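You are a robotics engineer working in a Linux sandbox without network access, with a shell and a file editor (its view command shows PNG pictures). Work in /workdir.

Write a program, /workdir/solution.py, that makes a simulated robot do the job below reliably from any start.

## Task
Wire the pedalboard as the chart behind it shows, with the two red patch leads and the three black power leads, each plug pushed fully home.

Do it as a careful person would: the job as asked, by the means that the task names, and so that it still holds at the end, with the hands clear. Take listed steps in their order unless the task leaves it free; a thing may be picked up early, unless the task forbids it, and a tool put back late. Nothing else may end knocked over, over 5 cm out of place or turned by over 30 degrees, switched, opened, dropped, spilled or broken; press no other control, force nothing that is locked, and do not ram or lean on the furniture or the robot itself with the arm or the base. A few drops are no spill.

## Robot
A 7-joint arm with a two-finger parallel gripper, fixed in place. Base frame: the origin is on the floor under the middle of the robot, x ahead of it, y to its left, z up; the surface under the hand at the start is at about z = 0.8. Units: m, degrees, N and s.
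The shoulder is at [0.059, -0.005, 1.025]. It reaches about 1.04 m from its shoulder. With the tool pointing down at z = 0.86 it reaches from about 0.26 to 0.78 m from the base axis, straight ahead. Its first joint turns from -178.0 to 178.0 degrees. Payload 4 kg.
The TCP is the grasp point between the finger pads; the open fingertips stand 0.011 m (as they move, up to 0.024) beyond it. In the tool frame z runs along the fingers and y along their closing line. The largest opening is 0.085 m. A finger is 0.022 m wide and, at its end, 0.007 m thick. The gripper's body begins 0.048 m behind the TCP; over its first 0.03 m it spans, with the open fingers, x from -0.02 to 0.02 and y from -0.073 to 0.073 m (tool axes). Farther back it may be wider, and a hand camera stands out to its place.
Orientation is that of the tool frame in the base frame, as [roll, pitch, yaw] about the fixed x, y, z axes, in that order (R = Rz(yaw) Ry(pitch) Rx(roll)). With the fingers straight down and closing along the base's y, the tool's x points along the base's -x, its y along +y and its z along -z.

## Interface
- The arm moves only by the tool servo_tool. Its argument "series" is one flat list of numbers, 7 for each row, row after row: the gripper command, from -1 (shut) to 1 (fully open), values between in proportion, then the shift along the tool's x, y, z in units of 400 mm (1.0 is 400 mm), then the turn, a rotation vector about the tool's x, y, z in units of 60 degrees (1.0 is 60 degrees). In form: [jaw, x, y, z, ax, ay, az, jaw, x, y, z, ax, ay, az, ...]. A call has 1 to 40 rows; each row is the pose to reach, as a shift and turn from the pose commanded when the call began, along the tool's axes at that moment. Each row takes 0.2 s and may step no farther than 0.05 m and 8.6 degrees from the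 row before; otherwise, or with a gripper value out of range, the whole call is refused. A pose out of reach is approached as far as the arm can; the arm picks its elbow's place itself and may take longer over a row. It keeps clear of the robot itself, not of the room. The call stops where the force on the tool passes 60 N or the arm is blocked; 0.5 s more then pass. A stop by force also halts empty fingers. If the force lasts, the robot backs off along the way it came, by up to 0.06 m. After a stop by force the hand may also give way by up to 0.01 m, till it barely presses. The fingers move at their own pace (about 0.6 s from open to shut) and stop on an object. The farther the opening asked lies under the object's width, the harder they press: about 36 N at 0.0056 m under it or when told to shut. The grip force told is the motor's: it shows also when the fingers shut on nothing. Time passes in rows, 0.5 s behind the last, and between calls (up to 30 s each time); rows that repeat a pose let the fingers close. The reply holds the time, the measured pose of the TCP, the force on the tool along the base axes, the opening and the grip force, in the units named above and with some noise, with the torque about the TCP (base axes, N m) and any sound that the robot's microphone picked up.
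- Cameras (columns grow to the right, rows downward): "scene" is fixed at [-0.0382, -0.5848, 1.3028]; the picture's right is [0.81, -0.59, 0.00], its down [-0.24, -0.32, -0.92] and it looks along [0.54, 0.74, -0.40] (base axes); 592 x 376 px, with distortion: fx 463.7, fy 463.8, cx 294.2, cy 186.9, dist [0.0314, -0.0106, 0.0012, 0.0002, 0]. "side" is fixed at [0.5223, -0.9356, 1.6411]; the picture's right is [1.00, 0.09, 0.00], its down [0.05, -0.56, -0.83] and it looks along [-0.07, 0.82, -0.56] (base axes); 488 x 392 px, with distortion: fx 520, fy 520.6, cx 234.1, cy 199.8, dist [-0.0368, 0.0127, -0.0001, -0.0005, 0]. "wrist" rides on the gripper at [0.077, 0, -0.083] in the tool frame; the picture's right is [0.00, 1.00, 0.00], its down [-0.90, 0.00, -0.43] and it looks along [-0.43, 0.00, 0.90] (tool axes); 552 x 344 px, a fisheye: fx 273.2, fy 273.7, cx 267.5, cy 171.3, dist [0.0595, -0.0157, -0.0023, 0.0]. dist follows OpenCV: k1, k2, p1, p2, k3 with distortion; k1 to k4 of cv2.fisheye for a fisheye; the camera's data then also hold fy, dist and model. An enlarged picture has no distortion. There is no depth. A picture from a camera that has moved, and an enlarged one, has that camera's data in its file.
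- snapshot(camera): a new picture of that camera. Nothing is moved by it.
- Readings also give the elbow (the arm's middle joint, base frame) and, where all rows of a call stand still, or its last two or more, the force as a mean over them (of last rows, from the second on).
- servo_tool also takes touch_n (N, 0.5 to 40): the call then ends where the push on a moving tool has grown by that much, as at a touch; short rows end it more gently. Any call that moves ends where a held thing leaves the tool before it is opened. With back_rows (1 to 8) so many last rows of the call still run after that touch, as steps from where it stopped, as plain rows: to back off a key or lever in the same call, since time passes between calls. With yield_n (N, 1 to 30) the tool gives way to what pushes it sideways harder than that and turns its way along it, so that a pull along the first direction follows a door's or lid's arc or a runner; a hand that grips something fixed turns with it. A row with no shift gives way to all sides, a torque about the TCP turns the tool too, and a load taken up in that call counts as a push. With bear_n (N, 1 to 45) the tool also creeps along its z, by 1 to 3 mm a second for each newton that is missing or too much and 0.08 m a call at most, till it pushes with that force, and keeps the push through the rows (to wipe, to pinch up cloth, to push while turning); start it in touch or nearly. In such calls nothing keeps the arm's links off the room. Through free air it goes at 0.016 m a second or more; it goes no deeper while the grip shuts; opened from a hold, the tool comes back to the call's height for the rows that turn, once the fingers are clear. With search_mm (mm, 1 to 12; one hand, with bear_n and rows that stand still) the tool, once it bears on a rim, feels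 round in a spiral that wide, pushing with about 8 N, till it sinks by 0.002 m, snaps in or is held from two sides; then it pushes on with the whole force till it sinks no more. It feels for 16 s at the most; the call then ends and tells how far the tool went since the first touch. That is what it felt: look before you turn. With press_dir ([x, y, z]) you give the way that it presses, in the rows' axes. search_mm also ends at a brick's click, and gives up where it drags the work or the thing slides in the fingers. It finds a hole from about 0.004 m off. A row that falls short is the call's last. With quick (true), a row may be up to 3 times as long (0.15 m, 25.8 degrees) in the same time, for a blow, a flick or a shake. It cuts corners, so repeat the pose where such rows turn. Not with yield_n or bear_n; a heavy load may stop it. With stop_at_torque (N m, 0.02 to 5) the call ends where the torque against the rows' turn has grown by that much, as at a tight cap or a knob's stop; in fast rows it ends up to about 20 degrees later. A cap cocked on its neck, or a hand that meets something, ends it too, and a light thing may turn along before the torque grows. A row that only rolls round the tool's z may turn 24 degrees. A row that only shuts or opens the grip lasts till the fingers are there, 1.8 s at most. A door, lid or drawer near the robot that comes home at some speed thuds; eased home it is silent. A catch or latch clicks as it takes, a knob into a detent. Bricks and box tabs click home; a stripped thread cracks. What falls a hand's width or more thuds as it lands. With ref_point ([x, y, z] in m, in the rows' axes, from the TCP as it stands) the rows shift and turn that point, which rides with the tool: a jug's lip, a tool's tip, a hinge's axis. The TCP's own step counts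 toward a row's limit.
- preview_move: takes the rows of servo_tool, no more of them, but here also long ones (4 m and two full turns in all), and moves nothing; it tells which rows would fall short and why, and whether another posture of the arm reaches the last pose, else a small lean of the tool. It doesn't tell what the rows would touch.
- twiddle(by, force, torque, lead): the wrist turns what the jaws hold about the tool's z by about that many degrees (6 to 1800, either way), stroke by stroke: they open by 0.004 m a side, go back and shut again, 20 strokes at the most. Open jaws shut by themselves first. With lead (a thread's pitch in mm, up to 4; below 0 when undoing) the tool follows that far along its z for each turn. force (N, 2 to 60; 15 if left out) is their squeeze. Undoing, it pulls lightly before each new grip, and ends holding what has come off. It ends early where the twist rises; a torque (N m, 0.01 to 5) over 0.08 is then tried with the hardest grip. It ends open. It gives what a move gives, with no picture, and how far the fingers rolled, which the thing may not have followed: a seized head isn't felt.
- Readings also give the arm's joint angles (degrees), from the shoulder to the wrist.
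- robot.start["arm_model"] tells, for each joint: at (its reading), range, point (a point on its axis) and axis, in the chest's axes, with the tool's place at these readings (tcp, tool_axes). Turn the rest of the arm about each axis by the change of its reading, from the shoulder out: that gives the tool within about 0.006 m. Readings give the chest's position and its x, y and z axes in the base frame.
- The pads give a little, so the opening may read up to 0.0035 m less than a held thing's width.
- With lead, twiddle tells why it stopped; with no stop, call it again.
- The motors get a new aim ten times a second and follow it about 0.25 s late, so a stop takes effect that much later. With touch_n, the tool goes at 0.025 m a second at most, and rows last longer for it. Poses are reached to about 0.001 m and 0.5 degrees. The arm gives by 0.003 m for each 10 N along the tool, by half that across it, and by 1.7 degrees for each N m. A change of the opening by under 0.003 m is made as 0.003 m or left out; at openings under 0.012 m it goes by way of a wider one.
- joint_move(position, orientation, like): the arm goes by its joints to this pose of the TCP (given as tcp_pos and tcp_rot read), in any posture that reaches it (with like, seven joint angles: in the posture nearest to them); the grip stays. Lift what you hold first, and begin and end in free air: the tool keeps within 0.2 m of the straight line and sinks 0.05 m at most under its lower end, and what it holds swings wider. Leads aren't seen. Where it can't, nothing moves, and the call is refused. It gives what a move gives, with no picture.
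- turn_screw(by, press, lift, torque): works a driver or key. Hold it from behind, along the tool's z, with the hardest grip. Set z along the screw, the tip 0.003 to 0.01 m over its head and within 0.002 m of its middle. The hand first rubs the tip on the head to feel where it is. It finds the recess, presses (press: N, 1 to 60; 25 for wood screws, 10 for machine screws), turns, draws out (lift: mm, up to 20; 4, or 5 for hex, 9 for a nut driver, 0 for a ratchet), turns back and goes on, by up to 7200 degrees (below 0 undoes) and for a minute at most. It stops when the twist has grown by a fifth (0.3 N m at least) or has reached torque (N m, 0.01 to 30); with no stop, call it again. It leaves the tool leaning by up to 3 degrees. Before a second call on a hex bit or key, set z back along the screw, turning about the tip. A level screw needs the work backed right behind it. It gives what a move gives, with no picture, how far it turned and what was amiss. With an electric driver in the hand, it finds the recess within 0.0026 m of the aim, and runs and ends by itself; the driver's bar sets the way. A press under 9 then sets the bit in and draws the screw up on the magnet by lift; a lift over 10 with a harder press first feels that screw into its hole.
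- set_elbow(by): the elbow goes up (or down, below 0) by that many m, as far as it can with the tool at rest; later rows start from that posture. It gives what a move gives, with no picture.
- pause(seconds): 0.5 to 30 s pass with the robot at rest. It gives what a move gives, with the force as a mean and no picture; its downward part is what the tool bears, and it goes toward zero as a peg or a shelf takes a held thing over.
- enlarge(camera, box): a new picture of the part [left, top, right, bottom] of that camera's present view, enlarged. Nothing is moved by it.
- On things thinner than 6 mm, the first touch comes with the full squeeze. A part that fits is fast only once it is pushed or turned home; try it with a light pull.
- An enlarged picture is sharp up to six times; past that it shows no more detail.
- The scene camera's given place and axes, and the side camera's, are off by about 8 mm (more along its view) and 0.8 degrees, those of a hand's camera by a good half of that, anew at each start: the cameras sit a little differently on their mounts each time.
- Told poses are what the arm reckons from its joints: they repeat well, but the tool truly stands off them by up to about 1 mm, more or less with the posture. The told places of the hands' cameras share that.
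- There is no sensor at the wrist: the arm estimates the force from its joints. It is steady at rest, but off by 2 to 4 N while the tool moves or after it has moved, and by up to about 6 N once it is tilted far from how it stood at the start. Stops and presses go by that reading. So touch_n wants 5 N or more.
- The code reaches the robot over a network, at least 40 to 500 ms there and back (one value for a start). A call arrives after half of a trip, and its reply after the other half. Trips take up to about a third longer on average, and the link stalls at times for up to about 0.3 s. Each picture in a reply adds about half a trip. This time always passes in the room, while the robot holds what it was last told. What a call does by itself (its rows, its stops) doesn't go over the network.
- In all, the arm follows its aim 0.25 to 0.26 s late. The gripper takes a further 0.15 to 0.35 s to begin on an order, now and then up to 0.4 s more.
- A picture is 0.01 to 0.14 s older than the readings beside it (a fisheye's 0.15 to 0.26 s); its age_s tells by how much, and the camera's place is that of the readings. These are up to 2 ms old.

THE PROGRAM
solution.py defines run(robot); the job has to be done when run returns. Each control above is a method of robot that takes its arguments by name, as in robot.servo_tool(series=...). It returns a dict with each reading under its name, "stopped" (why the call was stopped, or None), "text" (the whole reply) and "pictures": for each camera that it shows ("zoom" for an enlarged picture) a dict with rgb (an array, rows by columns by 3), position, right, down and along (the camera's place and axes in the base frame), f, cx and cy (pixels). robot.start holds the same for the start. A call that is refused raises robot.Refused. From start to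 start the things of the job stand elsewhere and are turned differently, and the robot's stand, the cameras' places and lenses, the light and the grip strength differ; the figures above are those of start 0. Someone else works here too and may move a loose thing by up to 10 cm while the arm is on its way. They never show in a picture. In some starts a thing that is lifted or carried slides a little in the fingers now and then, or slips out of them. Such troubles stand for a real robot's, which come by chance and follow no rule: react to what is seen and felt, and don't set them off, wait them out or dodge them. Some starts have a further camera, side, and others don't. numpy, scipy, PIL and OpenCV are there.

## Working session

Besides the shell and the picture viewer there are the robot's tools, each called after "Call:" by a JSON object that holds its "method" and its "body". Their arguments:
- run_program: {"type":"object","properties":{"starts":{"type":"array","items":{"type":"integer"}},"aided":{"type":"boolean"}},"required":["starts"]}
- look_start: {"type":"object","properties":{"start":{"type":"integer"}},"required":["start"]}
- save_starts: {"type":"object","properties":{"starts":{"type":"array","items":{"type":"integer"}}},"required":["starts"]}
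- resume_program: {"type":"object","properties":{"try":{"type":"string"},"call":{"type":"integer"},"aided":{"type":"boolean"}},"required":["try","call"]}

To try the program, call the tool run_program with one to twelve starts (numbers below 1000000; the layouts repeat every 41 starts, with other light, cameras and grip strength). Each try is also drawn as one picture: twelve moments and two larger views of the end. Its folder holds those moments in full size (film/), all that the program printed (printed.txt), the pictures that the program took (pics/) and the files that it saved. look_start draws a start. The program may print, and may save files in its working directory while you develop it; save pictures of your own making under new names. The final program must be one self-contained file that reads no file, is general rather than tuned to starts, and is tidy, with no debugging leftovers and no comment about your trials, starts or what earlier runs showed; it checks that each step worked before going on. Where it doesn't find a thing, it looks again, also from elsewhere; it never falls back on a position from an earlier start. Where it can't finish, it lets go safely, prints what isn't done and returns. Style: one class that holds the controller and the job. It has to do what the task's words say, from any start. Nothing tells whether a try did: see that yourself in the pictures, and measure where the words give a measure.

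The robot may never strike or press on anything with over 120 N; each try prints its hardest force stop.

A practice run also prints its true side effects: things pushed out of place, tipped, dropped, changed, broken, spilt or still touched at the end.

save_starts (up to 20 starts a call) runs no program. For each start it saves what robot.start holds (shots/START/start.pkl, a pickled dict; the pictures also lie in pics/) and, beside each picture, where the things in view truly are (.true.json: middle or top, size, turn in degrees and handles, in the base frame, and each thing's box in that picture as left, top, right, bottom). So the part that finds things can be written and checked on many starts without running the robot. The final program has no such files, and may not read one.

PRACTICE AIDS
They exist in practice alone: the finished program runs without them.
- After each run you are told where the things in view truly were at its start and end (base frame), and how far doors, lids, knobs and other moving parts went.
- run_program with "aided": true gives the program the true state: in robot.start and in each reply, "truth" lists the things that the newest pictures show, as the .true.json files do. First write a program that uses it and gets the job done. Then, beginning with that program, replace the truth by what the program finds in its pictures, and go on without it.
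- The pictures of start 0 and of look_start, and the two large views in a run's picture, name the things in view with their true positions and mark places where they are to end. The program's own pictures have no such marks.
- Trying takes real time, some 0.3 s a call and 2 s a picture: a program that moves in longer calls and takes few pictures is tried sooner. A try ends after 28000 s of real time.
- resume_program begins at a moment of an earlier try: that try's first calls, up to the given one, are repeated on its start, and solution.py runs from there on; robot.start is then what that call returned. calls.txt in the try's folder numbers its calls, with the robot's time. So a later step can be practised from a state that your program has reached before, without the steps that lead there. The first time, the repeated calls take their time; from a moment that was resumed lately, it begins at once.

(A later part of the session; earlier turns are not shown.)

```bash
cd /workdir && cat src/50_leads.py src/67_inhand.py
```

```text
    # ------------------------------------------------------------------ seeing the leads

    def table_view(self, pictures, middle, heading, size, resolution):
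        """Pictures from one place laid onto a level plane, with soft masks of the red and black things."""
        across, down = self.direction(heading - 90) * resolution, -self.direction(heading) * resolution
        columns, rows = (int(side / resolution) for side in size)
        origin = middle - across * columns / 2 - down * rows / 2
        shade, seen = np.ones((rows, columns, 3), np.float32), np.zeros((rows, columns), bool)
        window = int(0.032 / resolution) | 1
        for picture in pictures:
            image, covered = self.rectify(picture, origin, across, down, columns, rows)
            image = cv2.GaussianBlur(image.astype(np.float32) + 2, (0, 0), 0.6)
            ground = cv2.morphologyEx(cv2.blur(image, (3, 3)), cv2.MORPH_CLOSE, np.ones((window, window)))
            shade[covered] = (image / cv2.blur(ground, (5, 5)))[covered]
            seen |= covered
        view = SimpleNamespace(origin=origin, across=across, down=down, resolution=resolution,
                               eye=pictures[0]['position'], shade=shade.mean(2))
        if self.seam is None:
            self.seam = self.centred(pictures, *self.find_seam(view))
        red, green, blue = cv2.split(shade)
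        redness = np.clip(((red - (green + blue) / 2) / (red + (green + blue) / 2 + 0.1) - 0.12) / 0.2, 0, 1)
        blackness = np.clip((0.72 - view.shade) / 0.3, 0, 1) * (1 - redness)
        inside = self.inside_seam(self.view_points(view, np.mgrid[:columns, :rows].T))
        blackness = np.where(np.abs(inside) < 0.006,
                             cv2.morphologyEx(blackness, cv2.MORPH_OPEN, self.disc(0.0024 / resolution)), blackness)
        outline = self.view_pixels(view, self.to_base(
            [[x, side * (half + 0.004), z] for x in (-0.003, BOARD_DEPTH) for side in (-1, 1)
             for half, z in ((BOARD_HALF_LENGTH, 0.0), (BOARD_HALF_LENGTH, 0.033), (PEDALS_HALF_LENGTH, 0.08))]))
        view.hidden = (~seen).astype(np.float32)
        cv2.fillConvexPoly(view.hidden, cv2.convexHull(outline.round().astype(np.int32)), 1.0)
        view.mask = {'red': redness * (1 - view.hidden), 'black': blackness * (1 - view.hidden)}
        view.hidden[inside < -TABLE_LIP] = 1
        # Shadows count a little as black, but never as something in the way.
        view.leads = np.maximum(view.mask['red'], view.mask['black'] * np.clip((0.5 - view.shade) / 0.1, 0, 1))
        return view

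    def find_seam(self, view):
        """The dark line along the table's front edge, as a point on it and the way inward."""
        depths, slopes = (grid.reshape(-1, 1) for grid in np.meshgrid(np.arange(0.18, 0.32, 0.0005),
                                                                      np.arange(-0.2, 0.2, 0.002)))
        y = np.linspace(-0.35, 0.35, 71) + 0 * depths
        lines = self.to_base(np.stack([slopes * y - depths, y, 0 * y], -1))
        ridges = cv2.morphologyEx(view.shade, cv2.MORPH_BLACKHAT, np.ones((5, 1)))
        darkness = np.minimum(self.sample(ridges, self.view_pixels(view, lines)), 0.2).mean(1)
        best = darkness.argmax()
        depth, slope = (depths[best, 0], slopes[best, 0]) if darkness[best] > 0.1 else (TABLE_DEPTH, 0.0)
        return self.to_base([-depth, 0, 0]), self.direction(self.board[2] - np.degrees(np.arctan(slope)))

    def centred(self, pictures, point, inward):
        """The seam with its point halfway between the steps in brightness at the table's two ends."""
        left, steps, width = np.cross(UP, inward), np.zeros(1094), round(TABLE_WIDTH / 0.001)
        for picture in pictures:
            image, covered = self.rectify(picture, point + 0.02 * inward - 0.55 * left,
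                                          0.001 * left, 0.002 * inward, 1100, 90)
            grey = np.log(image.mean(2) + 5)
            step = (grey[:, 6:] - grey[:, :-6]) * (covered[:, 6:] & covered[:, :-6])
            steps = np.maximum(steps, np.abs(np.median(step, axis=0)))
        steps = np.convolve(steps, np.ones(9), 'same')
        right_end = 0.001 * (steps[width:] * steps[:-width]).argmax() - 0.547
        return point + (right_end + TABLE_WIDTH / 2) * left, inward

    def inside_seam(self, points):
        return (points - self.seam[0]) @ self.seam[1]

    def inside_ends(self, points):
        return TABLE_WIDTH / 2 - np.abs((points - self.seam[0]) @ np.cross(UP, self.seam[1]))

    @staticmethod
    def view_pixels(view, points):
        """Where points appear in a table view."""
        rays = np.asarray(points, float) - view.eye
        hits = view.eye + rays * (view.origin[2] - view.eye[2]) / rays[..., 2:]
        return (hits - view.origin) @ np.column_stack([view.across, view.down]) / view.resolution ** 2

    @staticmethod
    def view_points(view, pixels):
        return view.origin + np.asarray(pixels, float) @ np.array([view.across, view.down])

    @staticmethod
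    def sample(image, pixels):
        flat = pixels.reshape(-1, pixels.shape[-2], 2).astype(np.float32)
        values = [cv2.remap(image, part[..., 0], part[..., 1], cv2.INTER_LINEAR)
                  for part in np.array_split(flat, 1 + len(flat) // 30000)]
        return np.concatenate(values).reshape(pixels.shape[:-1])

    def plug_scores(self, view, colour, middles, headings):
        """How well a plug fits the view, for each given middle of its body and heading."""
        shape = PLUGS[colour]
        own, black = view.mask[colour], view.mask['black']
        either = np.maximum(own, 0.8 * view.mask['black' if colour == 'red' else 'red'])
        ahead = np.stack([np.cos(np.radians(headings)), np.sin(np.radians(headings)), 0 * headings], -1)
        left = np.cross(UP, ahead)
        slant = (middles - view.eye) / (view.eye[2] - middles[:, 2:])
        # A round body seen at a slant looks wider and longer.
        wider = np.hypot(1, (slant * left).sum(1))[:, None]
        longer = np.abs((slant * ahead).sum(1))[:, None]
        half, radius, margin = shape.body / 2, shape.width / 2, 0.0011

        def mean(mask, along, aside):
            along, aside = np.broadcast_arrays(along + 0 * wider, aside + 0 * wider)
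            points = middles[:, None] + along[..., None] * ahead[:, None] + aside[..., None] * left[:, None]
            return self.sample(mask, self.view_pixels(view, points)).mean(1)

        flank = np.tile(np.linspace(-0.85, 0.85, 7), 2) * half
        sides = np.repeat([-1, 1], 7)
        shoulders = np.array([-0.8, -0.7, 0.7, 0.8]) * radius
        end = half + 0.66 * radius * longer
        body = mean(either, flank, sides * (radius * wider - margin))
        core = mean(own, flank, sides * radius * 0.35)
        flanks = mean(own, flank, sides * (radius * wider + margin))
        front = mean(either, end - margin, shoulders * wider) - mean(own, end + margin, shoulders * wider)
        rear = mean(either, margin - end, shoulders * wider) - mean(own, -end - 2 * margin, shoulders * wider)
        boot = mean(black, -half - np.linspace(0.4, 0.8, 4) * shape.boot, 0)
        cable = mean(either, -half - shape.boot - np.linspace(0.002, 0.008, 4), 0)
        beyond = mean(own, half + np.linspace(0.004, 0.02, 8), 0)
        return (0.3 * body + 0.2 * core - 0.35 * flanks + 0.16 * front + 0.08 * rear
                + 0.14 * boot + 0.12 * cable - 0.15 * beyond)

    def fit_plug(self, view, colour, middle, heading, reach, swing):
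        """The best fitting plug within `reach` of a point and `swing` degrees of a heading."""
        step, angle_step = 0.0015, 7.5
        while step > 0.0001:
            offsets = np.arange(-round(reach / step), round(reach / step) + 1) * step
            angles = np.arange(-round(swing / angle_step), round(swing / angle_step) + 1) * angle_step
            x, y, angle = (grid.ravel() for grid in np.meshgrid(offsets, offsets, angles))
            middles = middle + np.column_stack([x, y, 0 * x])
            scores = self.plug_scores(view, colour, middles, heading + angle)
            best = scores.argmax()
            middle, heading = middles[best], heading + angle[best]
            reach, swing, step, angle_step = step, angle_step, step / 3, angle_step / 3
        return SimpleNamespace(colour=colour, middle=middle, heading=heading, pitch=0.0, score=scores[best])

    def find_plugs(self, view, colour):
        """The plugs of a colour that lie on the table."""
        solid = cv2.morphologyEx((view.mask[colour] > 0.5).astype(np.uint8), cv2.MORPH_CLOSE, self.disc(3))
        depth = cv2.distanceTransform(solid, cv2.DIST_L2, 5) * view.resolution
        depth = cv2.GaussianBlur(depth, (0, 0), 0.002 / view.resolution) * (1 - view.hidden)
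        fits = []
        while depth.max() > 0.21 * PLUGS[colour].width and len(fits) < 60:
            pixel = cv2.minMaxLoc(depth)[3]
            cv2.circle(depth, pixel, int(0.009 / view.resolution), 0, -1)
            fits.append(self.fit_plug(view, colour, self.view_points(view, pixel), 0.0, 0.006, 180))
        plugs = []
        for fit in sorted(fits, key=lambda fit: -fit.score):
            least = 0.58 if self.inside_seam(fit.middle) > 0.005 else 0.72
            if fit.score > least and not any(self.overlap(fit, plug) for plug in plugs):
                plugs.append(fit)
        return plugs

    def overlap(self, plug, other):
        offset = plug.middle - other.middle
        return (abs(offset @ self.direction(other.heading)) < 0.026
                and abs(offset @ self.direction(other.heading + 90)) < 0.008)

    def along_plug(self, plug, distance):
        """The point of a plug's axis that lies so far behind its tip."""
        shape, pitch = PLUGS[plug.colour], np.radians(plug.pitch)
        axis = self.direction(plug.heading) * np.cos(pitch) + UP * np.sin(pitch)
        return plug.middle + axis * (shape.shaft + shape.body / 2 - distance)

    def cable_end(self, view, plug):
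        """The pixel at which a plug's cable leaves it, and its way there as an angle in the view."""
        shape = PLUGS[plug.colour]
        front, back = self.view_pixels(view, [plug.middle,
                                              self.along_plug(plug, shape.shaft + shape.body + shape.boot)])
        return back, np.arctan2(*(back - front)[::-1])

    def trace(self, view, plug, others):
        """Follows a plug's cable by a beam search. Gives the cost and the path to each other plug.

        The best path of a cable's length, wherever it ends, becomes the plug's cable for the time being.
        One that leaves the table is taken to hang down there.
        """
        stride = 0.006 / view.resolution
        other_colour = 'black' if plug.colour == 'red' else 'red'
        cable = np.max([view.mask[plug.colour], 0.7 * view.mask[other_colour], 0.6 * view.hidden], 0)
        cable = np.minimum(cv2.GaussianBlur(cable, (0, 0), 0.0008 / view.resolution) / 0.8, 1)
        turns = np.radians([0, 5, -5, 11, -11, 19, -19, 30, -30, 44, -44])
        ends = [self.cable_end(view, other) for other in others]
        start, way = self.cable_end(view, plug)
        paths, ways, costs = start[None, None], np.array([way]), np.zeros(1)
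        best, hanging = [(np.inf, None)] * len(others), (np.inf, None)
        for count in range(1, 72):
            parents = np.repeat(np.arange(len(ways)), len(turns))
            ways = (ways[:, None] + turns).ravel()
            steps = stride * np.column_stack([np.cos(ways), np.sin(ways)])
            points = paths[parents, -1, None] + steps[:, None] * np.array([[0.33], [0.67], [1]])
            costs = (costs[:, None] + 2 * turns ** 2).ravel() + 1.5 * (1 - self.sample(cable, points)).mean(1)
            cells = np.column_stack([points[:, -1] * 5 / stride, ways % (2 * np.pi) / 0.15]).round()
            order = costs.argsort()
            keep = order[np.sort(np.unique(cells[order] @ [1e6, 1e2, 1], return_index=True)[1])[:900]]
            paths = np.concatenate([paths[parents[keep]], points[keep, -1:]], 1)
            ways, costs = ways[keep], costs[keep]
            over = np.flatnonzero(self.inside_seam(self.view_points(view, paths[:, -1])) < -TABLE_LIP)
            if count < 58 and len(over) and costs[over[0]] < hanging[0]:
                hanging = costs[over[0]], self.view_points(view, paths[over[0]])
            if count == 58:
                plug.cable = self.view_points(view, paths[0])
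                if hanging[0] < costs[0] + 0.5:
                    beyond = 0.006 * np.arange(1, 60 - len(hanging[1]))[:, None] * self.seam[1]
                    plug.cable = np.vstack([hanging[1], hanging[1][-1] - beyond])
            for index, (end, end_way) in enumerate(ends):
                misses = np.linalg.norm(paths[:, -1] - end, axis=1) / stride
                totals = (costs + 2 * np.maximum(misses - 0.6, 0) + 3 * (1 + np.cos(ways - end_way))
                          + 0.5 * max(abs(count - 59) - 6, 0))
                if totals.min() < best[index][0]:
                    best[index] = (totals.min(), self.view_points(view, paths[totals.argmin()]))
        plug.hanging = hanging
        return best

    def pair_up(self, view, plugs):
        """Gives each plug the partner at its cable's other end, and that cable's path, or None."""
        traces = [self.trace(view, plug, plugs) for plug in plugs]
        for first, second in combinations(range(len(plugs)), 2):
            # Two cables that leave the table may be one that hangs over the edge.
            (cost, path), (other_cost, other_path) = plugs[first].hanging, plugs[second].hanging
            if cost + other_cost + 4 < traces[first][second][0]:
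                rest = 60 - len(path) - len(other_path)
                if 0.006 * (rest + 3) > np.linalg.norm(path[-1] - other_path[-1]) and 0 < rest < 30:
                    bend = np.linspace(path[-1], other_path[-1], rest + 2)[1:-1] - 0.006 * self.seam[1]
                    traces[first][second] = cost + other_cost + 4, np.vstack([path, bend, other_path[::-1]])

        def pair_cost(first, second):
            cost = min(traces[first][second][0], traces[second][first][0], 30)
            leads = plugs[first].lead, plugs[second].lead
            cost += 20 * sum(max(0.74 - plugs[index].score, 0) for index in (first, second))
            return cost if None in leads else cost - 3 if leads[0] == leads[1] else cost + 8

        def cheapest(rest):
            if not rest:
                return 0.0, []
            first, options = rest[0], []
            for second in rest:
                cost, pairs = cheapest([index for index in rest if index not in (first, second)])
                if second == first:
                    options.append((cost + np.clip(80 * (plugs[first].score - 0.6), 0, 20), pairs))
                else:
                    options.append((cost + pair_cost(first, second), pairs + [(first, second)]))
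            return min(options)

        for plug in plugs:
            plug.partner = None
        for first, second in cheapest(list(range(len(plugs))))[1]:
            (cost, path), (back_cost, back_path) = traces[first][second], traces[second][first]
            path = path if cost < back_cost else back_path[::-1]
            plugs[first].partner, plugs[first].cable = plugs[second], path
            plugs[second].partner, plugs[second].cable = plugs[first], path[::-1]

    def guess_partner(self, plug):
        """Gives a plug the partner that must lie hidden at the end of its cable."""
        shape, way = PLUGS[plug.colour], plug.cable[-1] - plug.cable[-4]
        heading = np.degrees(np.arctan2(way[1], way[0]))
        middle = plug.cable[-1] + (shape.boot + shape.body / 2) * self.direction(heading)
        plug.partner = SimpleNamespace(colour=plug.colour, middle=middle, heading=heading, pitch=0.0, score=0.0,
                                       partner=plug, cable=plug.cable[::-1])
        return plug.partner

    def plug_outline(self, plug, eye):
        """Points of a plug's outline as seen from behind and above: their places, outward ways and parts."""
        shape = PLUGS[plug.colour]
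        tip = self.along_plug(plug, 0)
        axis = tip - self.along_plug(plug, 1)
        side = np.cross(plug.middle - eye, axis)
        side /= np.linalg.norm(side)
        top = np.cross(side, axis)
        top *= np.sign(top @ (eye - plug.middle))
        radius, back = shape.width / 2, shape.shaft + shape.body
        outline = []
        for sign in (-1, 1):
            for distance in np.linspace(shape.shaft + 0.002, back - 0.002, 12):
                outline.append((tip - distance * axis + sign * radius * side, sign * side, 'flank'))
            for share in np.linspace(0.5, 0.85, 5):
                width = np.interp(share, (0, 1), shape.boot_widths)
                outline.append((tip - (back + share * shape.boot) * axis + sign * width / 2 * side,
                                sign * side, 'boot'))
        for angle in np.radians(np.linspace(-40, 40, 9)):
            rim = (radius - 0.0003) * (np.sin(angle) * side + np.cos(angle) * top)
            outline.append((tip - (shape.shaft + 0.0003) * axis + rim, axis, 'front'))
        return [np.array(column) for column in zip(*outline)]

    def find_edges(self, picture, plug, reach):
        """Where a plug's outline lies in a picture: pixels, their outward ways per metre, and which are clear."""
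        points, outward, parts = self.plug_outline(plug, picture['position'])
        pixels = self.project(picture, points)
        ways = (self.project(picture, points + 0.001 * outward) - pixels) / 0.001
        red, green, _ = cv2.split(cv2.GaussianBlur(picture['rgb'].astype(np.float32), (0, 0), 1.0))
        offsets = np.arange(-reach, reach, 0.00005)
        probes = pixels[:, None] + offsets[:, None] * ways[:, None]
        profiles = self.sample(-np.sqrt(red / np.percentile(red, 80)), probes)
        if plug.colour == 'red':
            profiles[parts != 'boot'] = self.sample((red - green) / (red + green + 40), probes)[parts != 'boot']
        drops = profiles[:, :-10] - profiles[:, 10:]
        peaks = drops.max(1, keepdims=True)
        near = np.abs(np.arange(drops.shape[1]) - drops.argmax(1)[:, None]) < 8
        weights = np.maximum(drops - 0.6 * peaks, 0) * near + 1e-9
        found = weights @ offsets[5:-5] / weights.sum(1)
        return pixels + found[:, None] * ways, ways, peaks[:, 0] > 0.1, parts

    @staticmethod
    def shifted(plug, change):
        """A plug moved by x, y, z, heading and pitch."""
        return SimpleNamespace(colour=plug.colour, middle=plug.middle + change[:3],
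                               heading=plug.heading + change[3], pitch=plug.pitch + change[4])

    def fit_outline(self, pictures, plug):
        """Fits a plug's place in space to its edges in the pictures."""
        for reach in (0.0025, 0.0012):
            edges = [self.find_edges(picture, plug, reach) for picture in pictures]

            def misfits(change):
                trial, parts = self.shifted(plug, change), [change / [0.01, 0.01, 0.01, 10, 10]]
                for picture, (pixels, ways, clear, _) in zip(pictures, edges):
                    misses = self.project(picture, self.plug_outline(trial, picture['position'])[0]) - pixels
                    parts.append(((misses * ways).sum(1) / (ways * ways).sum(1))[clear] / 0.0001)
                return np.concatenate(parts)

            fit = least_squares(misfits, np.zeros(5), loss='soft_l1', x_scale=[0.001, 0.001, 0.001, 1, 1])
            plug = self.shifted(plug, fit.x)
        plug.support = np.sum(np.abs(fit.fun[5:]) < 2.5) / sum(len(edge[0]) for edge in edges)
        return plug

    # ------------------------------------------------------------------ seeing a plug in the fingers or in its socket

    @staticmethod
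    def plug_edges(colour):
        """The edges of a plug that the hand camera sees from behind and above, by name.

        Each has its points as (back from the tip, aside, up), and the way in which the picture gets lighter.
        """
        shape = PLUGS[colour]
        radius, shoulder = shape.width / 2 - 0.0003, shape.shaft + shape.body
        end, (thick, thin) = shoulder + shape.boot, np.divide(shape.boot_widths, 2)

        def arc(back, size, angles):
            return np.array([[back, size * np.sin(angle), size * np.cos(angle)] for angle in np.radians(angles)])

        front, rear = np.array([-1, 0, 0]), np.array([1, 0, 0])
        sides = np.array([[shoulder + share * shape.boot, side * (thick + share * (thin - thick)), 0]
                          for share in np.linspace(0.45, 0.75, 4) for side in (-1, 1)])
        edges = {'front': (arc(shape.shaft + 0.0006, radius, np.linspace(-55, 55, 13)), front),
                 'sides': (sides, np.sign(sides) * [0, 1, 0])}
        if colour == 'red':
            edges['shoulder'] = arc(shoulder - 0.0008, radius, [-128, -120, -112, 112, 120, 128]), rear
            edges['root'] = arc(shoulder - 0.0002, thick, np.linspace(-60, 60, 9)), front
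            edges['end'] = arc(end - 0.0006, shape.cable / 2, np.linspace(-50, 50, 7)), rear
        else:
            edges['rim'] = arc(shoulder - 0.00175, radius, np.linspace(-40, 40, 13)), rear
            edges['end'] = arc(end - 0.0013, thin, [-132, -126, -120, 120, 126, 132]), rear
        return edges

    def edge_support(self, picture, colour, place, without=None):
        """How well a plug's edges show for each of several places, to which `place` takes their points."""
        red, green, _ = cv2.split(cv2.GaussianBlur(picture['rgb'].astype(np.float32), (0, 0), 1.2))
        lightness, paleness = np.log(red + 12), 3 * (green - red) / (red + green + 30)
        supports = []
        for name, (points, way) in self.plug_edges(colour).items():
            channel = paleness if colour == 'red' and name in ('front', 'shoulder') else lightness
            darker, lighter = (self.sample(channel, self.project(picture, place(points + side * 0.0004 * way)))
                               for side in (-1, 1))
            if name != without:
                supports.append(np.tanh((lighter - darker) / PLUGS[colour].contrast).mean(1))
        return np.mean(supports, 0)

    def look_at_grip(self):
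        return self.zoom(self.pose[:3] + np.array([[-0.09, 0, 0.02], [0.034, 0, 0.02]]) @ self.axes.T)

    def see_grip(self, picture, held):
        """How the plug has slid and turned in the fingers: gives its tip in the tool frame and its lean."""
        grip = -held.tip[0] / np.cos(np.radians(held.lean))
        pivot = held.tip[2] - grip * np.sin(np.radians(held.lean))

        def in_tool(points, changes):
            slide, sink, turn, aside = changes.T[..., None]
            back, up, lean = points[:, 0] - grip + slide, points[:, 2], np.radians(held.lean - turn)
            return np.stack([back * np.cos(lean) - up * np.sin(lean), points[:, 1] + aside,
                             pivot + sink - back * np.sin(lean) - up * np.cos(lean)], -1)

        best, spans, steps = np.zeros(4), np.array([0.012, 0.004, 18, 0.0018]), np.array([0.0005, 0.001, 1.5, 0.0006])
        for _ in range(2):
            grids = np.meshgrid(*(np.arange(-span, span + step / 2, step) for span, step in zip(spans, steps)))
            changes = best + np.column_stack([grid.ravel() for grid in grids])
            support = self.edge_support(picture, held.colour,
                                        lambda points: self.pose[:3] + in_tool(points, changes) @ self.axes.T)
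            scores = (support - 0.02 * np.log1p((changes / [0.004, 0.001, 3, 0.002]) ** 2).sum(1)
                      - (changes[:, 1] / 0.005) ** 2)
            best, spans, steps = changes[scores.argmax()], steps, steps / 4
        return in_tool(np.zeros((1, 3)), best[None])[0, 0], held.lean - best[2]

    def see_seat(self, picture, index):
        """How far the plug in a socket stands out from its seat, or None if no plug is seen there."""
        colour = SOCKET_COLOUR[index]
        gaps, asides = (grid.ravel() for grid in np.meshgrid(np.arange(-0.003, PLUGS[colour].shaft, 0.0002),
                                                             np.linspace(-0.002, 0.002, 11)))
        tips = np.column_stack([PLUGS[colour].shaft - gaps, SOCKET_Y[index] + asides, SOCKET_HEIGHT + 0 * gaps])
        support = self.edge_support(picture, colour, without='front',
                                    place=lambda points: self.to_base(tips[:, None] + points * [-1, 1, 1]))
        best = (support - 0.03 * np.log1p((gaps / 0.002) ** 2)).argmax()
        return gaps[best] if support[best] > 0.45 else None
```

```bash
cd /workdir && cat src/20_camera.py src/30_board.py src/40_chart.py; cat devlog.py d5.py
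```

```text
    # ------------------------------------------------------------------ cameras

    @staticmethod
    def camera_axes(picture):
        return np.column_stack([picture['right'], picture['down'], picture['along']])

    def corrected(self, picture, error):
        """The hand camera's picture with the error of its mount taken out."""
        told = picture.get('told', picture)
        axes = self.camera_axes(told)
        right, down, along = (axes @ Rotation.from_rotvec(error[3:]).as_matrix()).T
        return dict(told, told=told, position=told['position'] + axes @ error[:3],
                    right=right, down=down, along=along)

    def project(self, picture, points):
        """The pixels at which points appear."""
        local = (np.asarray(points, float) - picture['position']) @ self.camera_axes(picture)
        x, y, z = np.moveaxis(local, -1, 0)
        if picture.get('model') == 'fisheye':
            radius = np.hypot(x, y) + 1e-12
            angle = np.arctan2(radius, z)
            scale = angle * np.polyval([*picture['dist'][::-1], 1], angle ** 2) / radius
            x, y = x * scale, y * scale
        else:
            x, y = x / np.maximum(z, 1e-3), y / np.maximum(z, 1e-3)
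            if 'dist' in picture:
                k1, k2, p1, p2, k3 = picture['dist']
                r2 = np.minimum(x * x + y * y, 1.5)
                scale = np.polyval([k3, k2, k1, 1], r2)
                x, y = (x * scale + 2 * p1 * x * y + p2 * (r2 + 2 * x * x),
                        y * scale + 2 * p2 * x * y + p1 * (r2 + 2 * y * y))
        return np.stack([picture['f'] * x + picture['cx'],
                         picture.get('fy', picture['f']) * y + picture['cy']], -1)

    def rectify(self, picture, origin, across, down, columns, rows):
        """What a picture shows of a plane, and which part of that plane it covers."""
        grid = (origin + np.arange(columns)[None, :, None] * across
                + np.arange(rows)[:, None, None] * down)
        pixels = self.project(picture, grid).astype(np.float32)
        height, width = picture['rgb'].shape[:2]
        covered = ((pixels > 0.5) & (pixels < [width - 1.5, height - 1.5])).all(-1)
        image = cv2.remap(picture['rgb'], pixels[..., 0], pixels[..., 1], cv2.INTER_LINEAR,
                          borderMode=cv2.BORDER_REPLICATE)
        return image, covered

    def snapshot(self):
        return self.corrected(self.robot.snapshot(camera='wrist')['pictures']['wrist'], self.wrist_error)

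    def zoom(self, points):
        """An enlarged picture from the hand camera that takes in the points."""
        right, down, along = (self.axes @ self.wrist_axes).T
        view = self.corrected(dict(self.wrist, position=self.pose[:3] + self.axes @ self.wrist_place,
                                   right=right, down=down, along=along), self.wrist_error)
        axes = self.camera_axes(view)
        local = (np.asarray(points, float) - view['position']) @ axes
        slopes = local[:, :2] / np.maximum(local[:, 2:], 0.01)
        middle, half = (slopes.min(0) + slopes.max(0)) / 2, np.ptp(slopes, axis=0).max() / 2
        # The box is squared up round its middle, so a flat one through the middle is enough.
        (left, row), (right, other_row) = self.project(view, view['position'] + np.array(
            [[middle[0] - half, middle[1], 1], [middle[0] + half, middle[1], 1]]) @ axes.T)
        height, width = view['rgb'].shape[:2]
        left, row = np.clip(left, 0, width - 40), np.clip((row + other_row) / 2, 10, height - 10)
        box = [int(value) for value in (left, row - 10, np.clip(right, left + 40, width), row + 10)]
        return self.corrected(self.robot.enlarge(camera='wrist', box=box)['pictures']['zoom'], self.wrist_error)

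    @staticmethod
    def white_balanced(image):
        """The image as floats, scaled so that its bright grey parts read one."""
        pixels = image.reshape(-1, 3)[::7].astype(np.float32) + 1
        value = pixels.mean(1)
        grey = (value >= np.percentile(value, 55)) & (np.ptp(pixels, axis=1) < 0.45 * value)
        return image.astype(np.float32) / np.median(pixels[grey] if grey.any() else pixels, axis=0)

    @staticmethod
    def disc(diameter):
        size = max(1, int(round(diameter)) | 1)
        return cv2.getStructuringElement(cv2.MORPH_ELLIPSE, (size, size))

    # ------------------------------------------------------------------ the board

    def colour_patches(self, image, resolution, least_area):
        """The blue and the orange patches of an image, each as [left, top, width, height, area, x, y]."""
        hue, saturation, value = cv2.split(cv2.cvtColor(image, cv2.COLOR_RGB2HSV))
        patches = []
        for low, high, least_saturation in ((195, 245, 0.45), (16, 45, 0.6)):
            mask = (hue > low) & (hue < high) & (saturation > least_saturation) & (value > 0.15)
            kernel = np.ones((int(0.018 / resolution) | 1,) * 2, np.uint8)
            mask = cv2.morphologyEx(mask.astype(np.uint8), cv2.MORPH_CLOSE, kernel)
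            mask = cv2.morphologyEx(mask, cv2.MORPH_OPEN, kernel)
            _, _, stats, middles = cv2.connectedComponentsWithStats(mask)
            patches.append([patch for patch in np.hstack([stats, middles])[1:]
                            if least_area < patch[4] * resolution ** 2 < 0.04])
        return patches

    def board_by_colour(self, picture):
        """The board's rough place, from the blue and the orange pedal, or None."""
        resolution, origin = 0.003, np.array([-1.05, -1.05, self.table + 0.068])
        balanced = dict(picture, rgb=self.white_balanced(picture['rgb']))
        image, covered = self.rectify(balanced, origin, np.array([resolution, 0, 0]),
                                      np.array([0, resolution, 0]), 700, 700)
        blues, oranges = self.colour_patches(image * covered[..., None], resolution, 0.004)
        spacing = SOCKET_Y[4] - SOCKET_Y[10]
        pairs = [(origin[:2] + blue[5:] * resolution, origin[:2] + orange[5:] * resolution)
                 for blue in blues for orange in oranges]
        misfits = [abs(np.linalg.norm(orange - blue) - spacing) for blue, orange in pairs]
        if not pairs or min(misfits) > 0.06:
            return None
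        blue, orange = pairs[np.argmin(misfits)]
        left = (orange - blue) / np.linalg.norm(orange - blue)
        ahead = np.array([left[1], -left[0]])
        middle = (blue + orange) / 2 - left * (SOCKET_Y[4] + SOCKET_Y[10]) / 2 - ahead * 0.05
        return np.array([*middle, np.degrees(np.arctan2(ahead[1], ahead[0]))])

    def socket(self, index, board=None):
        return self.to_base([0, SOCKET_Y[index], SOCKET_HEIGHT], board)

    @staticmethod
    def ring_scores(image, radius):
        """For each pixel, how much it looks like the middle of a dark hole of that radius."""
        grey = cv2.GaussianBlur(np.log(image.astype(np.float32).mean(2) + 10), (0, 0), 1.0)
        gx, gy = cv2.Sobel(grey, cv2.CV_32F, 1, 0) / 8, cv2.Sobel(grey, cv2.CV_32F, 0, 1) / 8
        weight = 1 / (np.hypot(gx, gy) + 0.02)
        reach = int(radius + 4)
        y, x = np.mgrid[-reach:reach + 1, -reach:reach + 1].astype(np.float32)
        distance = np.hypot(x, y) + 1e-6
        ring = np.exp(-(distance - radius) ** 2 / 2)
        ring /= ring.sum() * distance
        return cv2.filter2D(gx * weight, -1, ring * x) + cv2.filter2D(gy * weight, -1, ring * y)

    def find_sockets(self, picture, sockets, reach):
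        """Searches a picture for sockets near their expected places. Gives {socket: pixel}."""
        resolution = 0.0002
        margin, slack = int(0.0065 / resolution), int(0.002 / resolution)
        half = int(reach / resolution) + margin
        across, down = self.direction(self.board[2] - 90) * resolution, -UP * resolution
        scores = {}
        for index in sockets:
            image, covered = self.rectify(picture, self.socket(index) - half * (across + down),
                                          across, down, 2 * half + 1, 2 * half + 1)
            radius = PLUGS[SOCKET_COLOUR[index]].rim / resolution
            scales = (0.93, 1.0, 1.07) if reach > 0.01 else (1.0,)
            scores[index] = np.max([self.ring_scores(image, radius * scale) for scale in scales], 0) * covered
        joint = sum(cv2.dilate(score, self.disc(2 * slack)) + 0.1 * score for score in scores.values())
        best = np.array(cv2.minMaxLoc(joint[margin:-margin, margin:-margin])[3]) + margin
        found = {}
        for index, score in scores.items():
            x, y = best - 2 * slack
            _, peak, _, (dx, dy) = cv2.minMaxLoc(score[y:y + 4 * slack + 1, x:x + 4 * slack + 1])
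            if peak > 0.4:
                near = np.maximum(score[y + dy - 3:y + dy + 4, x + dx - 3:x + dx + 4] - 0.75 * peak, 0)
                middle = np.array([near.sum(0), near.sum(1)]) @ np.arange(-3, 4) / near.sum()
                column, row = middle + [x + dx, y + dy] - half
                found[index] = self.project(picture, self.socket(index) + column * across + row * down)
        return found

    def look_at_sockets(self, sockets, heading=0.0, distance=0.085, height=0.14, reach=0.02):
        """Views neighbouring sockets from the front. Gives a list of (picture, socket, pixel)."""
        x, y, _ = [0, SOCKET_Y[sockets].mean(), 0] - distance * self.direction(heading)
        if not self.move(self.board_pose(x, y, height, heading)):
            return []
        span = np.ptp(SOCKET_Y[sockets]) / 2 + reach + 0.008
        picture = self.zoom(self.to_base([[0, SOCKET_Y[sockets].mean() + side * span, SOCKET_HEIGHT + rise]
                                          for side in (-1, 1) for rise in (-0.025, 0.025)]))
        return [(picture, *item) for item in self.find_sockets(picture, sockets, reach).items()]

    def fit_board(self, sightings, with_camera=False):
        """Fits the board's place, and if asked the camera's mount, to sightings of sockets."""
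        def misfits(values):
            error = values[3:] if with_camera else self.wrist_error
            parts = [(self.project(self.corrected(picture, error), self.socket(index, values[:3])) - pixel)
                     * 0.2 / picture['f'] / 0.0003 for picture, index, pixel in sightings]
            return np.concatenate([*parts, error[:3] / 0.005, error[3:] / 0.01,
                                   [(values[2] - self.board[2]) / 5]])

        start = np.r_[self.board, self.wrist_error if with_camera else []]
        fit = least_squares(misfits, start, loss='soft_l1', x_scale='jac')
        self.board = fit.x[:3]
        if with_camera:
            self.wrist_error = fit.x[3:]
        return np.median(np.linalg.norm(fit.fun[:2 * len(sightings)].reshape(-1, 2), axis=1)) * 0.0003

    def calibrate(self):
        """Measures the board's place and the error of the hand camera's mount together."""
        sightings = []
        views = [(1, 0, 0.085, 0.14), (0, 0, 0.085, 0.14), (1, -35, 0.085, 0.14), (1, 35, 0.085, 0.14),
                 (1, 0, 0.13, 0.22), (2, 0, 0.04, 0.125), (3, -30, 0.085, 0.14), (3, 0, 0.085, 0.14),
                 (3, 30, 0.085, 0.14)]
        for pedal, heading, distance, height in views:
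            sockets = list(range(3 * pedal, 3 * pedal + 3))
            seen = self.look_at_sockets(sockets, heading, distance, height)
            if len(seen) == 3:
                sightings += seen
                self.fit_board(sightings, with_camera=True)
        return len(sightings) >= 18 and self.fit_board(sightings, with_camera=True) < 0.001

    def locate_board(self):
        """Measures the board's place anew, from its free sockets."""
        for heading in (0, 25, -25):
            sightings = []
            for pedal in range(4):
                free = [index for index in range(3 * pedal, 3 * pedal + 3) if index not in self.filled]
                if free:
                    sightings += self.look_at_sockets(free, heading, reach=0.012)
            span = np.ptp(SOCKET_Y[[index for _, index, _ in sightings] or [0]])
            if span > 0.2 and self.fit_board(sightings) < 0.001:
                return
        raise Unfinished('the pedalboard was lost from sight')

    def board_has_moved(self):
        """Tells from the overview whether the board has moved, and if so takes its rough new place."""
        seen = self.board_by_colour(self.snapshot())
        if seen is None:
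            return False
        if self.board_look is None:
            self.board_look = seen - self.board
        change = seen - self.board_look - self.board
        moved = np.hypot(*change[:2]) + BOARD_HALF_LENGTH * abs(np.radians(change[2])) > 0.006
        if moved:
            self.board = self.board + change
        return moved

    # ------------------------------------------------------------------ the chart

    def read_chart(self, picture):
        """The leads that the chart shows, as (colour, socket, socket), or None if they don't add up."""
        resolution = 0.0015
        image, covered = self.rectify(dict(picture, rgb=self.white_balanced(picture['rgb'])),
                                      self.to_base([WALL_X, 0.55, 0.55]),
                                      self.direction(self.board[2] - 90) * resolution,
                                      -UP * resolution, 734, 300)
        blues, oranges = self.colour_patches(image * covered[..., None], resolution, 0.004)
        paper = cv2.morphologyEx(cv2.GaussianBlur(image, (0, 0), 1), cv2.MORPH_CLOSE, np.ones((11, 11)))
        shade = image / (paper + 1e-3)
        for blue in blues:
            for orange in oranges:
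                if blue[5] - orange[5] > 2 * orange[2] and abs(blue[6] - orange[6]) < orange[3] / 3:
                    leads = self.follow_chart_lines(shade, orange, blue)
                    if sorted(lead[0] for lead in leads) == ['black'] * 3 + ['red'] * 2:
                        return leads
        return None

    @staticmethod
    def follow_chart_lines(shade, orange, blue):
        """Follows the line under each socket of the chart down to its corner and pairs the corners."""
        ink = (shade[..., 1] < 0.68).astype(np.uint8)
        upright = cv2.morphologyEx(ink, cv2.MORPH_OPEN, np.ones((7, 1)))
        thick_ink = cv2.dilate(ink, np.ones((7, 1)))
        feet = [np.array([box[0] + box[2] / 2, box[1] + box[3]]) for box in (orange, blue)]
        corners = {}
        for index, y in enumerate(SOCKET_Y):
            share = (SOCKET_Y[4] - y) / (SOCKET_Y[4] - SOCKET_Y[10])
            column, top = (feet[0] + share * (feet[1] - feet[0]) + [0, 5]).astype(int)
            if not 8 <= column < ink.shape[1] - 8:
                return []
            line, gap, reach = [], 0, 7
            for row in range(top, len(ink)):
                hits = np.flatnonzero(upright[row, column - reach:column + reach + 1])
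                if len(hits):
                    column, gap, reach = column - reach + int(hits.mean() + 0.5), 0, 2
                    line.append((row, column))
                elif (gap := gap + 1) > 12:
                    break
            if len(line) >= 6 and line[0][0] < top + 8:
                red, green, _ = np.median(shade[tuple(np.transpose(line))], axis=0)
                corners[index] = ('red' if red > green + 0.2 else 'black', np.array(line[-1]) - [1, 0])
        leads = []
        for first, second in combinations(corners, 2):
            (colour, start), (other_colour, end) = corners[first], corners[second]
            along = np.linspace(start, end, 100).round().astype(int)
            if (colour == other_colour == SOCKET_COLOUR[first] == SOCKET_COLOUR[second]
                    and abs(start[0] - end[0]) < 4 + 0.05 * abs(start[1] - end[1])
                    and thick_ink[tuple(along.T)].mean() > 0.8):
                leads.append((colour, first, second))
        ends = sorted(index for lead in leads for index in lead[1:])
        return leads if ends == sorted(corners) else []


import pickle, time, builtins
LOG=open('log.txt','w')
def say(*a): builtins.print(*a); print(*a)
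def print(*a): builtins.print(*a,file=LOG,flush=True)
np.set_printoptions(precision=4, suppress=True, linewidth=220)
SKIP=('time','tcp_pos','tcp_rot','force','moment','opening','gripper_force','joint angles','elbow','stopped','text','truth','pictures','chest position','chest axes','arm_model',"joints allow a turn about the tool's z of")
class Logged:
    def __init__(s, robot):
        s.r=robot; s.start=robot.start; s.Refused=robot.Refused; s.n=0; s.npic=0; s.job=None; s.truth=robot.start.get('truth')
    def __getattr__(s, name):
        f=getattr(s.r,name)
        def g(**kw):
            try: r=f(**kw)
            except s.Refused as e:
                print('  REFUSED',name,e); raise
            s.n+=1
            if r.get('truth'): s.truth=r['truth']
            if r.get('pictures'):
                s.npic+=1; print(f'  #{s.n} {name} {kw}',s.job.to_board(r['tcp_pos']) if 'tcp_pos' in r and s.job.board is not None else list(r),r.get('tcp_rot'))
            else:
                j=s.job; p=np.array(r['tcp_pos'])
                b=j.to_board(p) if j is not None and j.board is not None else p
                o={k:v for k,v in kw.items() if k not in('series','position','orientation','like')}
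                print(f"  #{s.n} t{r['time']} {name[:5]}{len(kw.get('series',[]))//7} {o or ''} b={b} rot={r['tcp_rot']} F={r['force']} op={r['opening']} q={np.round(r['joint angles']).astype(int)}",r['stopped'] or '',{k:v for k,v in r.items() if k not in SKIP} or '')
            return r
        return g
def dump(name,obj): pickle.dump(obj,open(name+'.pkl','wb'))
def true_board(log):
    t=log.truth; t=t['things'] if isinstance(t,dict) else t
    for x in t or []:
        if x['name']=='pedalboard': return x
def truth_plugs(log,j):
    t=log.truth or []; t=t['things'] if isinstance(t,dict) else t
    return [(x['name'][:5],np.array(x['centre']),x['tilt']) for x in t if 'plug' in x['name']]
def nearest_truth(log,j,c):
    T=truth_plugs(log,j)
    return min(T,key=lambda t:np.linalg.norm(t[1]-c)) if T else ('none',np.zeros(3),0)
def plug_err(log,j,p):
    c=j.along_plug(p,0.035 if p.colour=='red' else 0.022); t=nearest_truth(log,j,c); e=c-t[1]
    return (np.array([e@j.direction(p.heading),e@j.direction(p.heading+90),e[2]])*1000).round(1),t[2]
def setup(robot):
    log=Logged(robot); j=PedalboardWiring(log); log.job=j
    j.board=j.board_by_colour(robot.start['pictures']['scene'])
    j.turn_wrist_over()
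    j.take_working_posture(j.overview_pose())
    j.board=j.board_by_colour(j.snapshot())
    ok=j.calibrate(); print('CAL',ok,list(j.board),list(j.wrist_error))
    return log,j
def draw(j,view,plugs):
    im=np.dstack([1-view.mask['black']-view.mask['red']]*2+[1-view.mask['black']]); im=(np.clip(im,0,1)*200+55).astype(np.uint8).copy()
    for p in plugs:
        a,b=j.view_pixels(view,[j.along_plug(p,0),p.middle]).round().astype(int)
        cv2.line(im,tuple(map(int,a)),tuple(map(int,b)),(0,200,0),1); cv2.circle(im,tuple(map(int,b)),2,(0,255,255),-1)
        cv2.putText(im,'%.2f'%p.score,(int(b[0])-10,int(b[1])-10),0,0.45,(200,0,0),1)
        if getattr(p,'cable',None) is not None:
            px=j.view_pixels(view,p.cable); cv2.polylines(im,[px.round().astype(np.int32)],False,(255,200,0),1)
            m=px[len(px)//2] if len(px)%2 else (px[len(px)//2]+px[len(px)//2-1])/2
    return im
def inhand(log,j,colour):
    t=nearest_truth(log,j,j.pose[:3]-0.02*UP); c=j.axes.T@(t[1]-j.pose[:3])
    return 'inhand true centre %s tilt %s'%((c*1000).round(1),t[2])
def allplugs(log,j,name):
    return [(j.to_board(t[1]).round(3).tolist(),t[2]) for t in truth_plugs(log,j) if t[0]==name]
def scene(j,name):
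    p=j.zoom(j.to_base([[x,y,z] for x in(0,-0.25) for y in(-0.38,0.38) for z in(0,0.2)]),'scene'); cv2.imwrite(name+'.png',p['rgb'][:,:,::-1])
class Dev(PedalboardWiring):
    k=0
    def save_state(s):
        st={k:v for k,v in s.robot.start.items() if k!='truth'}; st['pictures']={n:dict(p,rgb=np.zeros_like(p['rgb'])) for n,p in st['pictures'].items()}
        dump('state',dict(start=st,err=s.wrist_error))
    def prepare(s):
        super().prepare(); s.save_state()
    def loose_plugs(s,view):
        P=super().loose_plugs(view); s.k+=1
        cv2.imwrite('v%02d.png'%s.k,draw(s,view,P)); dump('view%02d'%s.k,dict(view={k:(v.astype(np.float16) if getattr(v,'ndim',0)==2 else v) for k,v in view.__dict__.items() if k!='mask'},mask={k:v.astype(np.float16) for k,v in view.mask.items()},board=s.board,filled=dict(s.filled),chart=s.chart,truth=truth_plugs(s.robot,s)))
        print('PLUGS',s.k,[(p.colour[0],s.to_board(p.middle)[:2].round(3).tolist(),round(s.wrap(p.heading-s.board[2])),round(float(p.score),2),p.is_last) for p in P])
        return P
    def plug_in(s,view,plug,index,landing,tries):
        print('STEP',s.k,plug.colour,s.to_board(plug.middle)[:2].round(3),round(s.wrap(plug.heading-s.board[2])),'->',index,landing)
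        return super().plug_in(view,plug,index,landing,tries)
    def grasp(s,plug,plan):
        print('GRASP err',plug_err(s.robot,s,plug),'pose',plan.pose[4:],'op',plan.opening)
        h=super().grasp(plug,plan); print('HELD',h); s.held=h; return h
    def rise(s):
        n=s.robot.n; super().rise()
        if s.robot.n-n>1: print('NOTE RISESTOP')
    def haul_in(s,view,plug):
        print('NOTE HAUL'); super().haul_in(view,plug)
    def make_way(s,view,plug,lead):
        print('STEP',s.k,'WAY',s.to_board(plug.middle)[:2].round(3)); super().make_way(view,plug,lead)
    def take_cable(s,*a,**k):
        p=super().take_cable(*a,**k); p is None and print('NOTE nopinch'); return p
    def set_down(s,pose):
        if s.reading['stopped']: print('NOTE held')
        super().set_down(pose)
    def plan_cable_grasp(s,view,plug,**k):
        p=super().plan_cable_grasp(view,plug,**k); print('NOTE nocable') if p is None else print('SHIFT len %.3f back %.2f'%(p.length,p.back)); return p
    def free_spot(s,view,plug):
        p=super().free_spot(view,plug); print('SPOT',s.to_board(p.middle)[:2],round(s.wrap(p.heading-s.board[2]))); return p
    def plan_grasp(s,plug,views,*a):
        p=super().plan_grasp(plug,views,*a)
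        if len(views)>1: print('PLAN %.2f'%p.cost)
        return p
    def board_has_moved(s):
        b=s.board.copy(); m=super().board_has_moved()
        if m: print('NOTE moved',((s.board-b)*[1000,1000,1]).round(1))
        return m
    def board_by_colour(s,p):
        r=super().board_by_colour(p); print('COL',None if r is None else ((r-s.board)*[1000,1000,1]).round(1)); return r
    def locate_board(s):
        b=s.board.copy(); super().locate_board(); print('NOTE located',((s.board-b)*[1000,1000,1]).round(1))
    def carry(s,held,index,landing):
        r=super().carry(held,index,landing)
        if not r: print('NOTE carryfail',s.reading['opening'],bool(s.reading['stopped']),s.to_board(s.pose).round(2))
        return r
    def way_out(s,held,p,n):
        print('NOTE DRAW'+'n'*int(n)+'e'*int(s.is_enclosed(p))); return super().way_out(held,p,n)
    def nose_is_covered(s,p,v):
        r=super().nose_is_covered(p,v); r and print('NOTE nose'); return r
    def look_at_grip(s):
        p=super().look_at_grip()
        if s.tip_depth(s.held)>-0.04: return p
        t=nearest_truth(s.robot,s,s.pose[:3]-0.02*UP)
        s.grips.append(dict(pic={k:v for k,v in p.items() if k!='told'},pose=s.pose.copy(),axes=s.axes.copy(),held=s.held.__dict__.copy(),truth=t,board=s.board.copy(),wrist=(s.wrist_place,s.wrist_axes,s.wrist_error))); dump('grips',s.grips)
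        return p
    def line_up(s,held,index):
        h=super().line_up(held,index); h is None and print('NOTE nolineup'); print('HOLE',None if h is None else ((h-[0,SOCKET_Y[index],SOCKET_HEIGHT])*1000).round(1)); return h
    def see_grip(s,pic,h):
        tip,lean=super().see_grip(pic,h); t=nearest_truth(s.robot,s,s.pose[:3]-0.02*UP); c=s.axes.T@(t[1]-s.pose[:3]); L=0.035 if h.colour=='red' else 0.022
        ce=lambda tip,lean:(c-tip-L*np.array([np.cos(np.radians(lean)),0,-np.sin(np.radians(lean))]))*1000
        a,b=ce(h.tip,h.lean),ce(tip,lean)
        d=(tip-h.tip)*1000
        if abs(d[0])>3 or abs(d[2])>2 or abs(h.lean-lean)>2.5: print('GRIP g(%.1f,%.1f,%.0f)'%(d[0],d[2],h.lean-lean))
        if t[0]!='none' and (abs(b[0])>1.5 or abs(b[2])>1.5 or abs(abs(s.pose[4]-lean)-abs(t[2]-90))>2.5): print('GRIP ERR(%.1f,%.1f,%.0f|%d)'%(b[0],b[2],s.pose[4]-lean,t[2]-90))
        return tip,lean
    def press(s,held,force,rows=7,twist=0,**o):
        b=s.snapped; super().press(held,force,rows,twist,**o)
        if o: print('NOTE search')
        if s.snapped and not b: print('PUSH F%d d%.1f'%(force,s.tip_depth(held)*1000))
        if b and force>2 and rows==4: print('PUSH >%.1f'%(s.tip_depth(held)*1000))
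    def reseat(s,i,gap):
        print('NOTE RESEAT',i); super().reseat(i,gap)
    def push_home(s,held,*a):
        r=super().push_home(held,*a)
        if not r: print('PUSH FAIL d%.1f'%(s.tip_depth(held)*1000))
        return r
    def see_seat(s,pic,i):
        g=super().see_seat(pic,i); (g is None or g>0.0005) and print('SEAT %d:%s'%(i,g if g is None else round(g*1000,1))); s.seats.append((i,{k:v for k,v in pic.items() if k!='told'},s.board.copy())); dump('seats',s.seats); return g
    def guess_partner(s,p):
        r=super().guess_partner(p); print('NOTE guess',s.to_board(r.middle)[:2].round(2)); return r
    def measure_plug(s,p):
        r=super().measure_plug(p)
        if r is None: print('NOTE nomeasure')
        return r
def run(robot):
    log=Logged(robot); j=Dev(log); log.job=j; j.grips=[]
    j.seats=[]; j.do_job(); print('DONE',len(j.filled),log.n)
```

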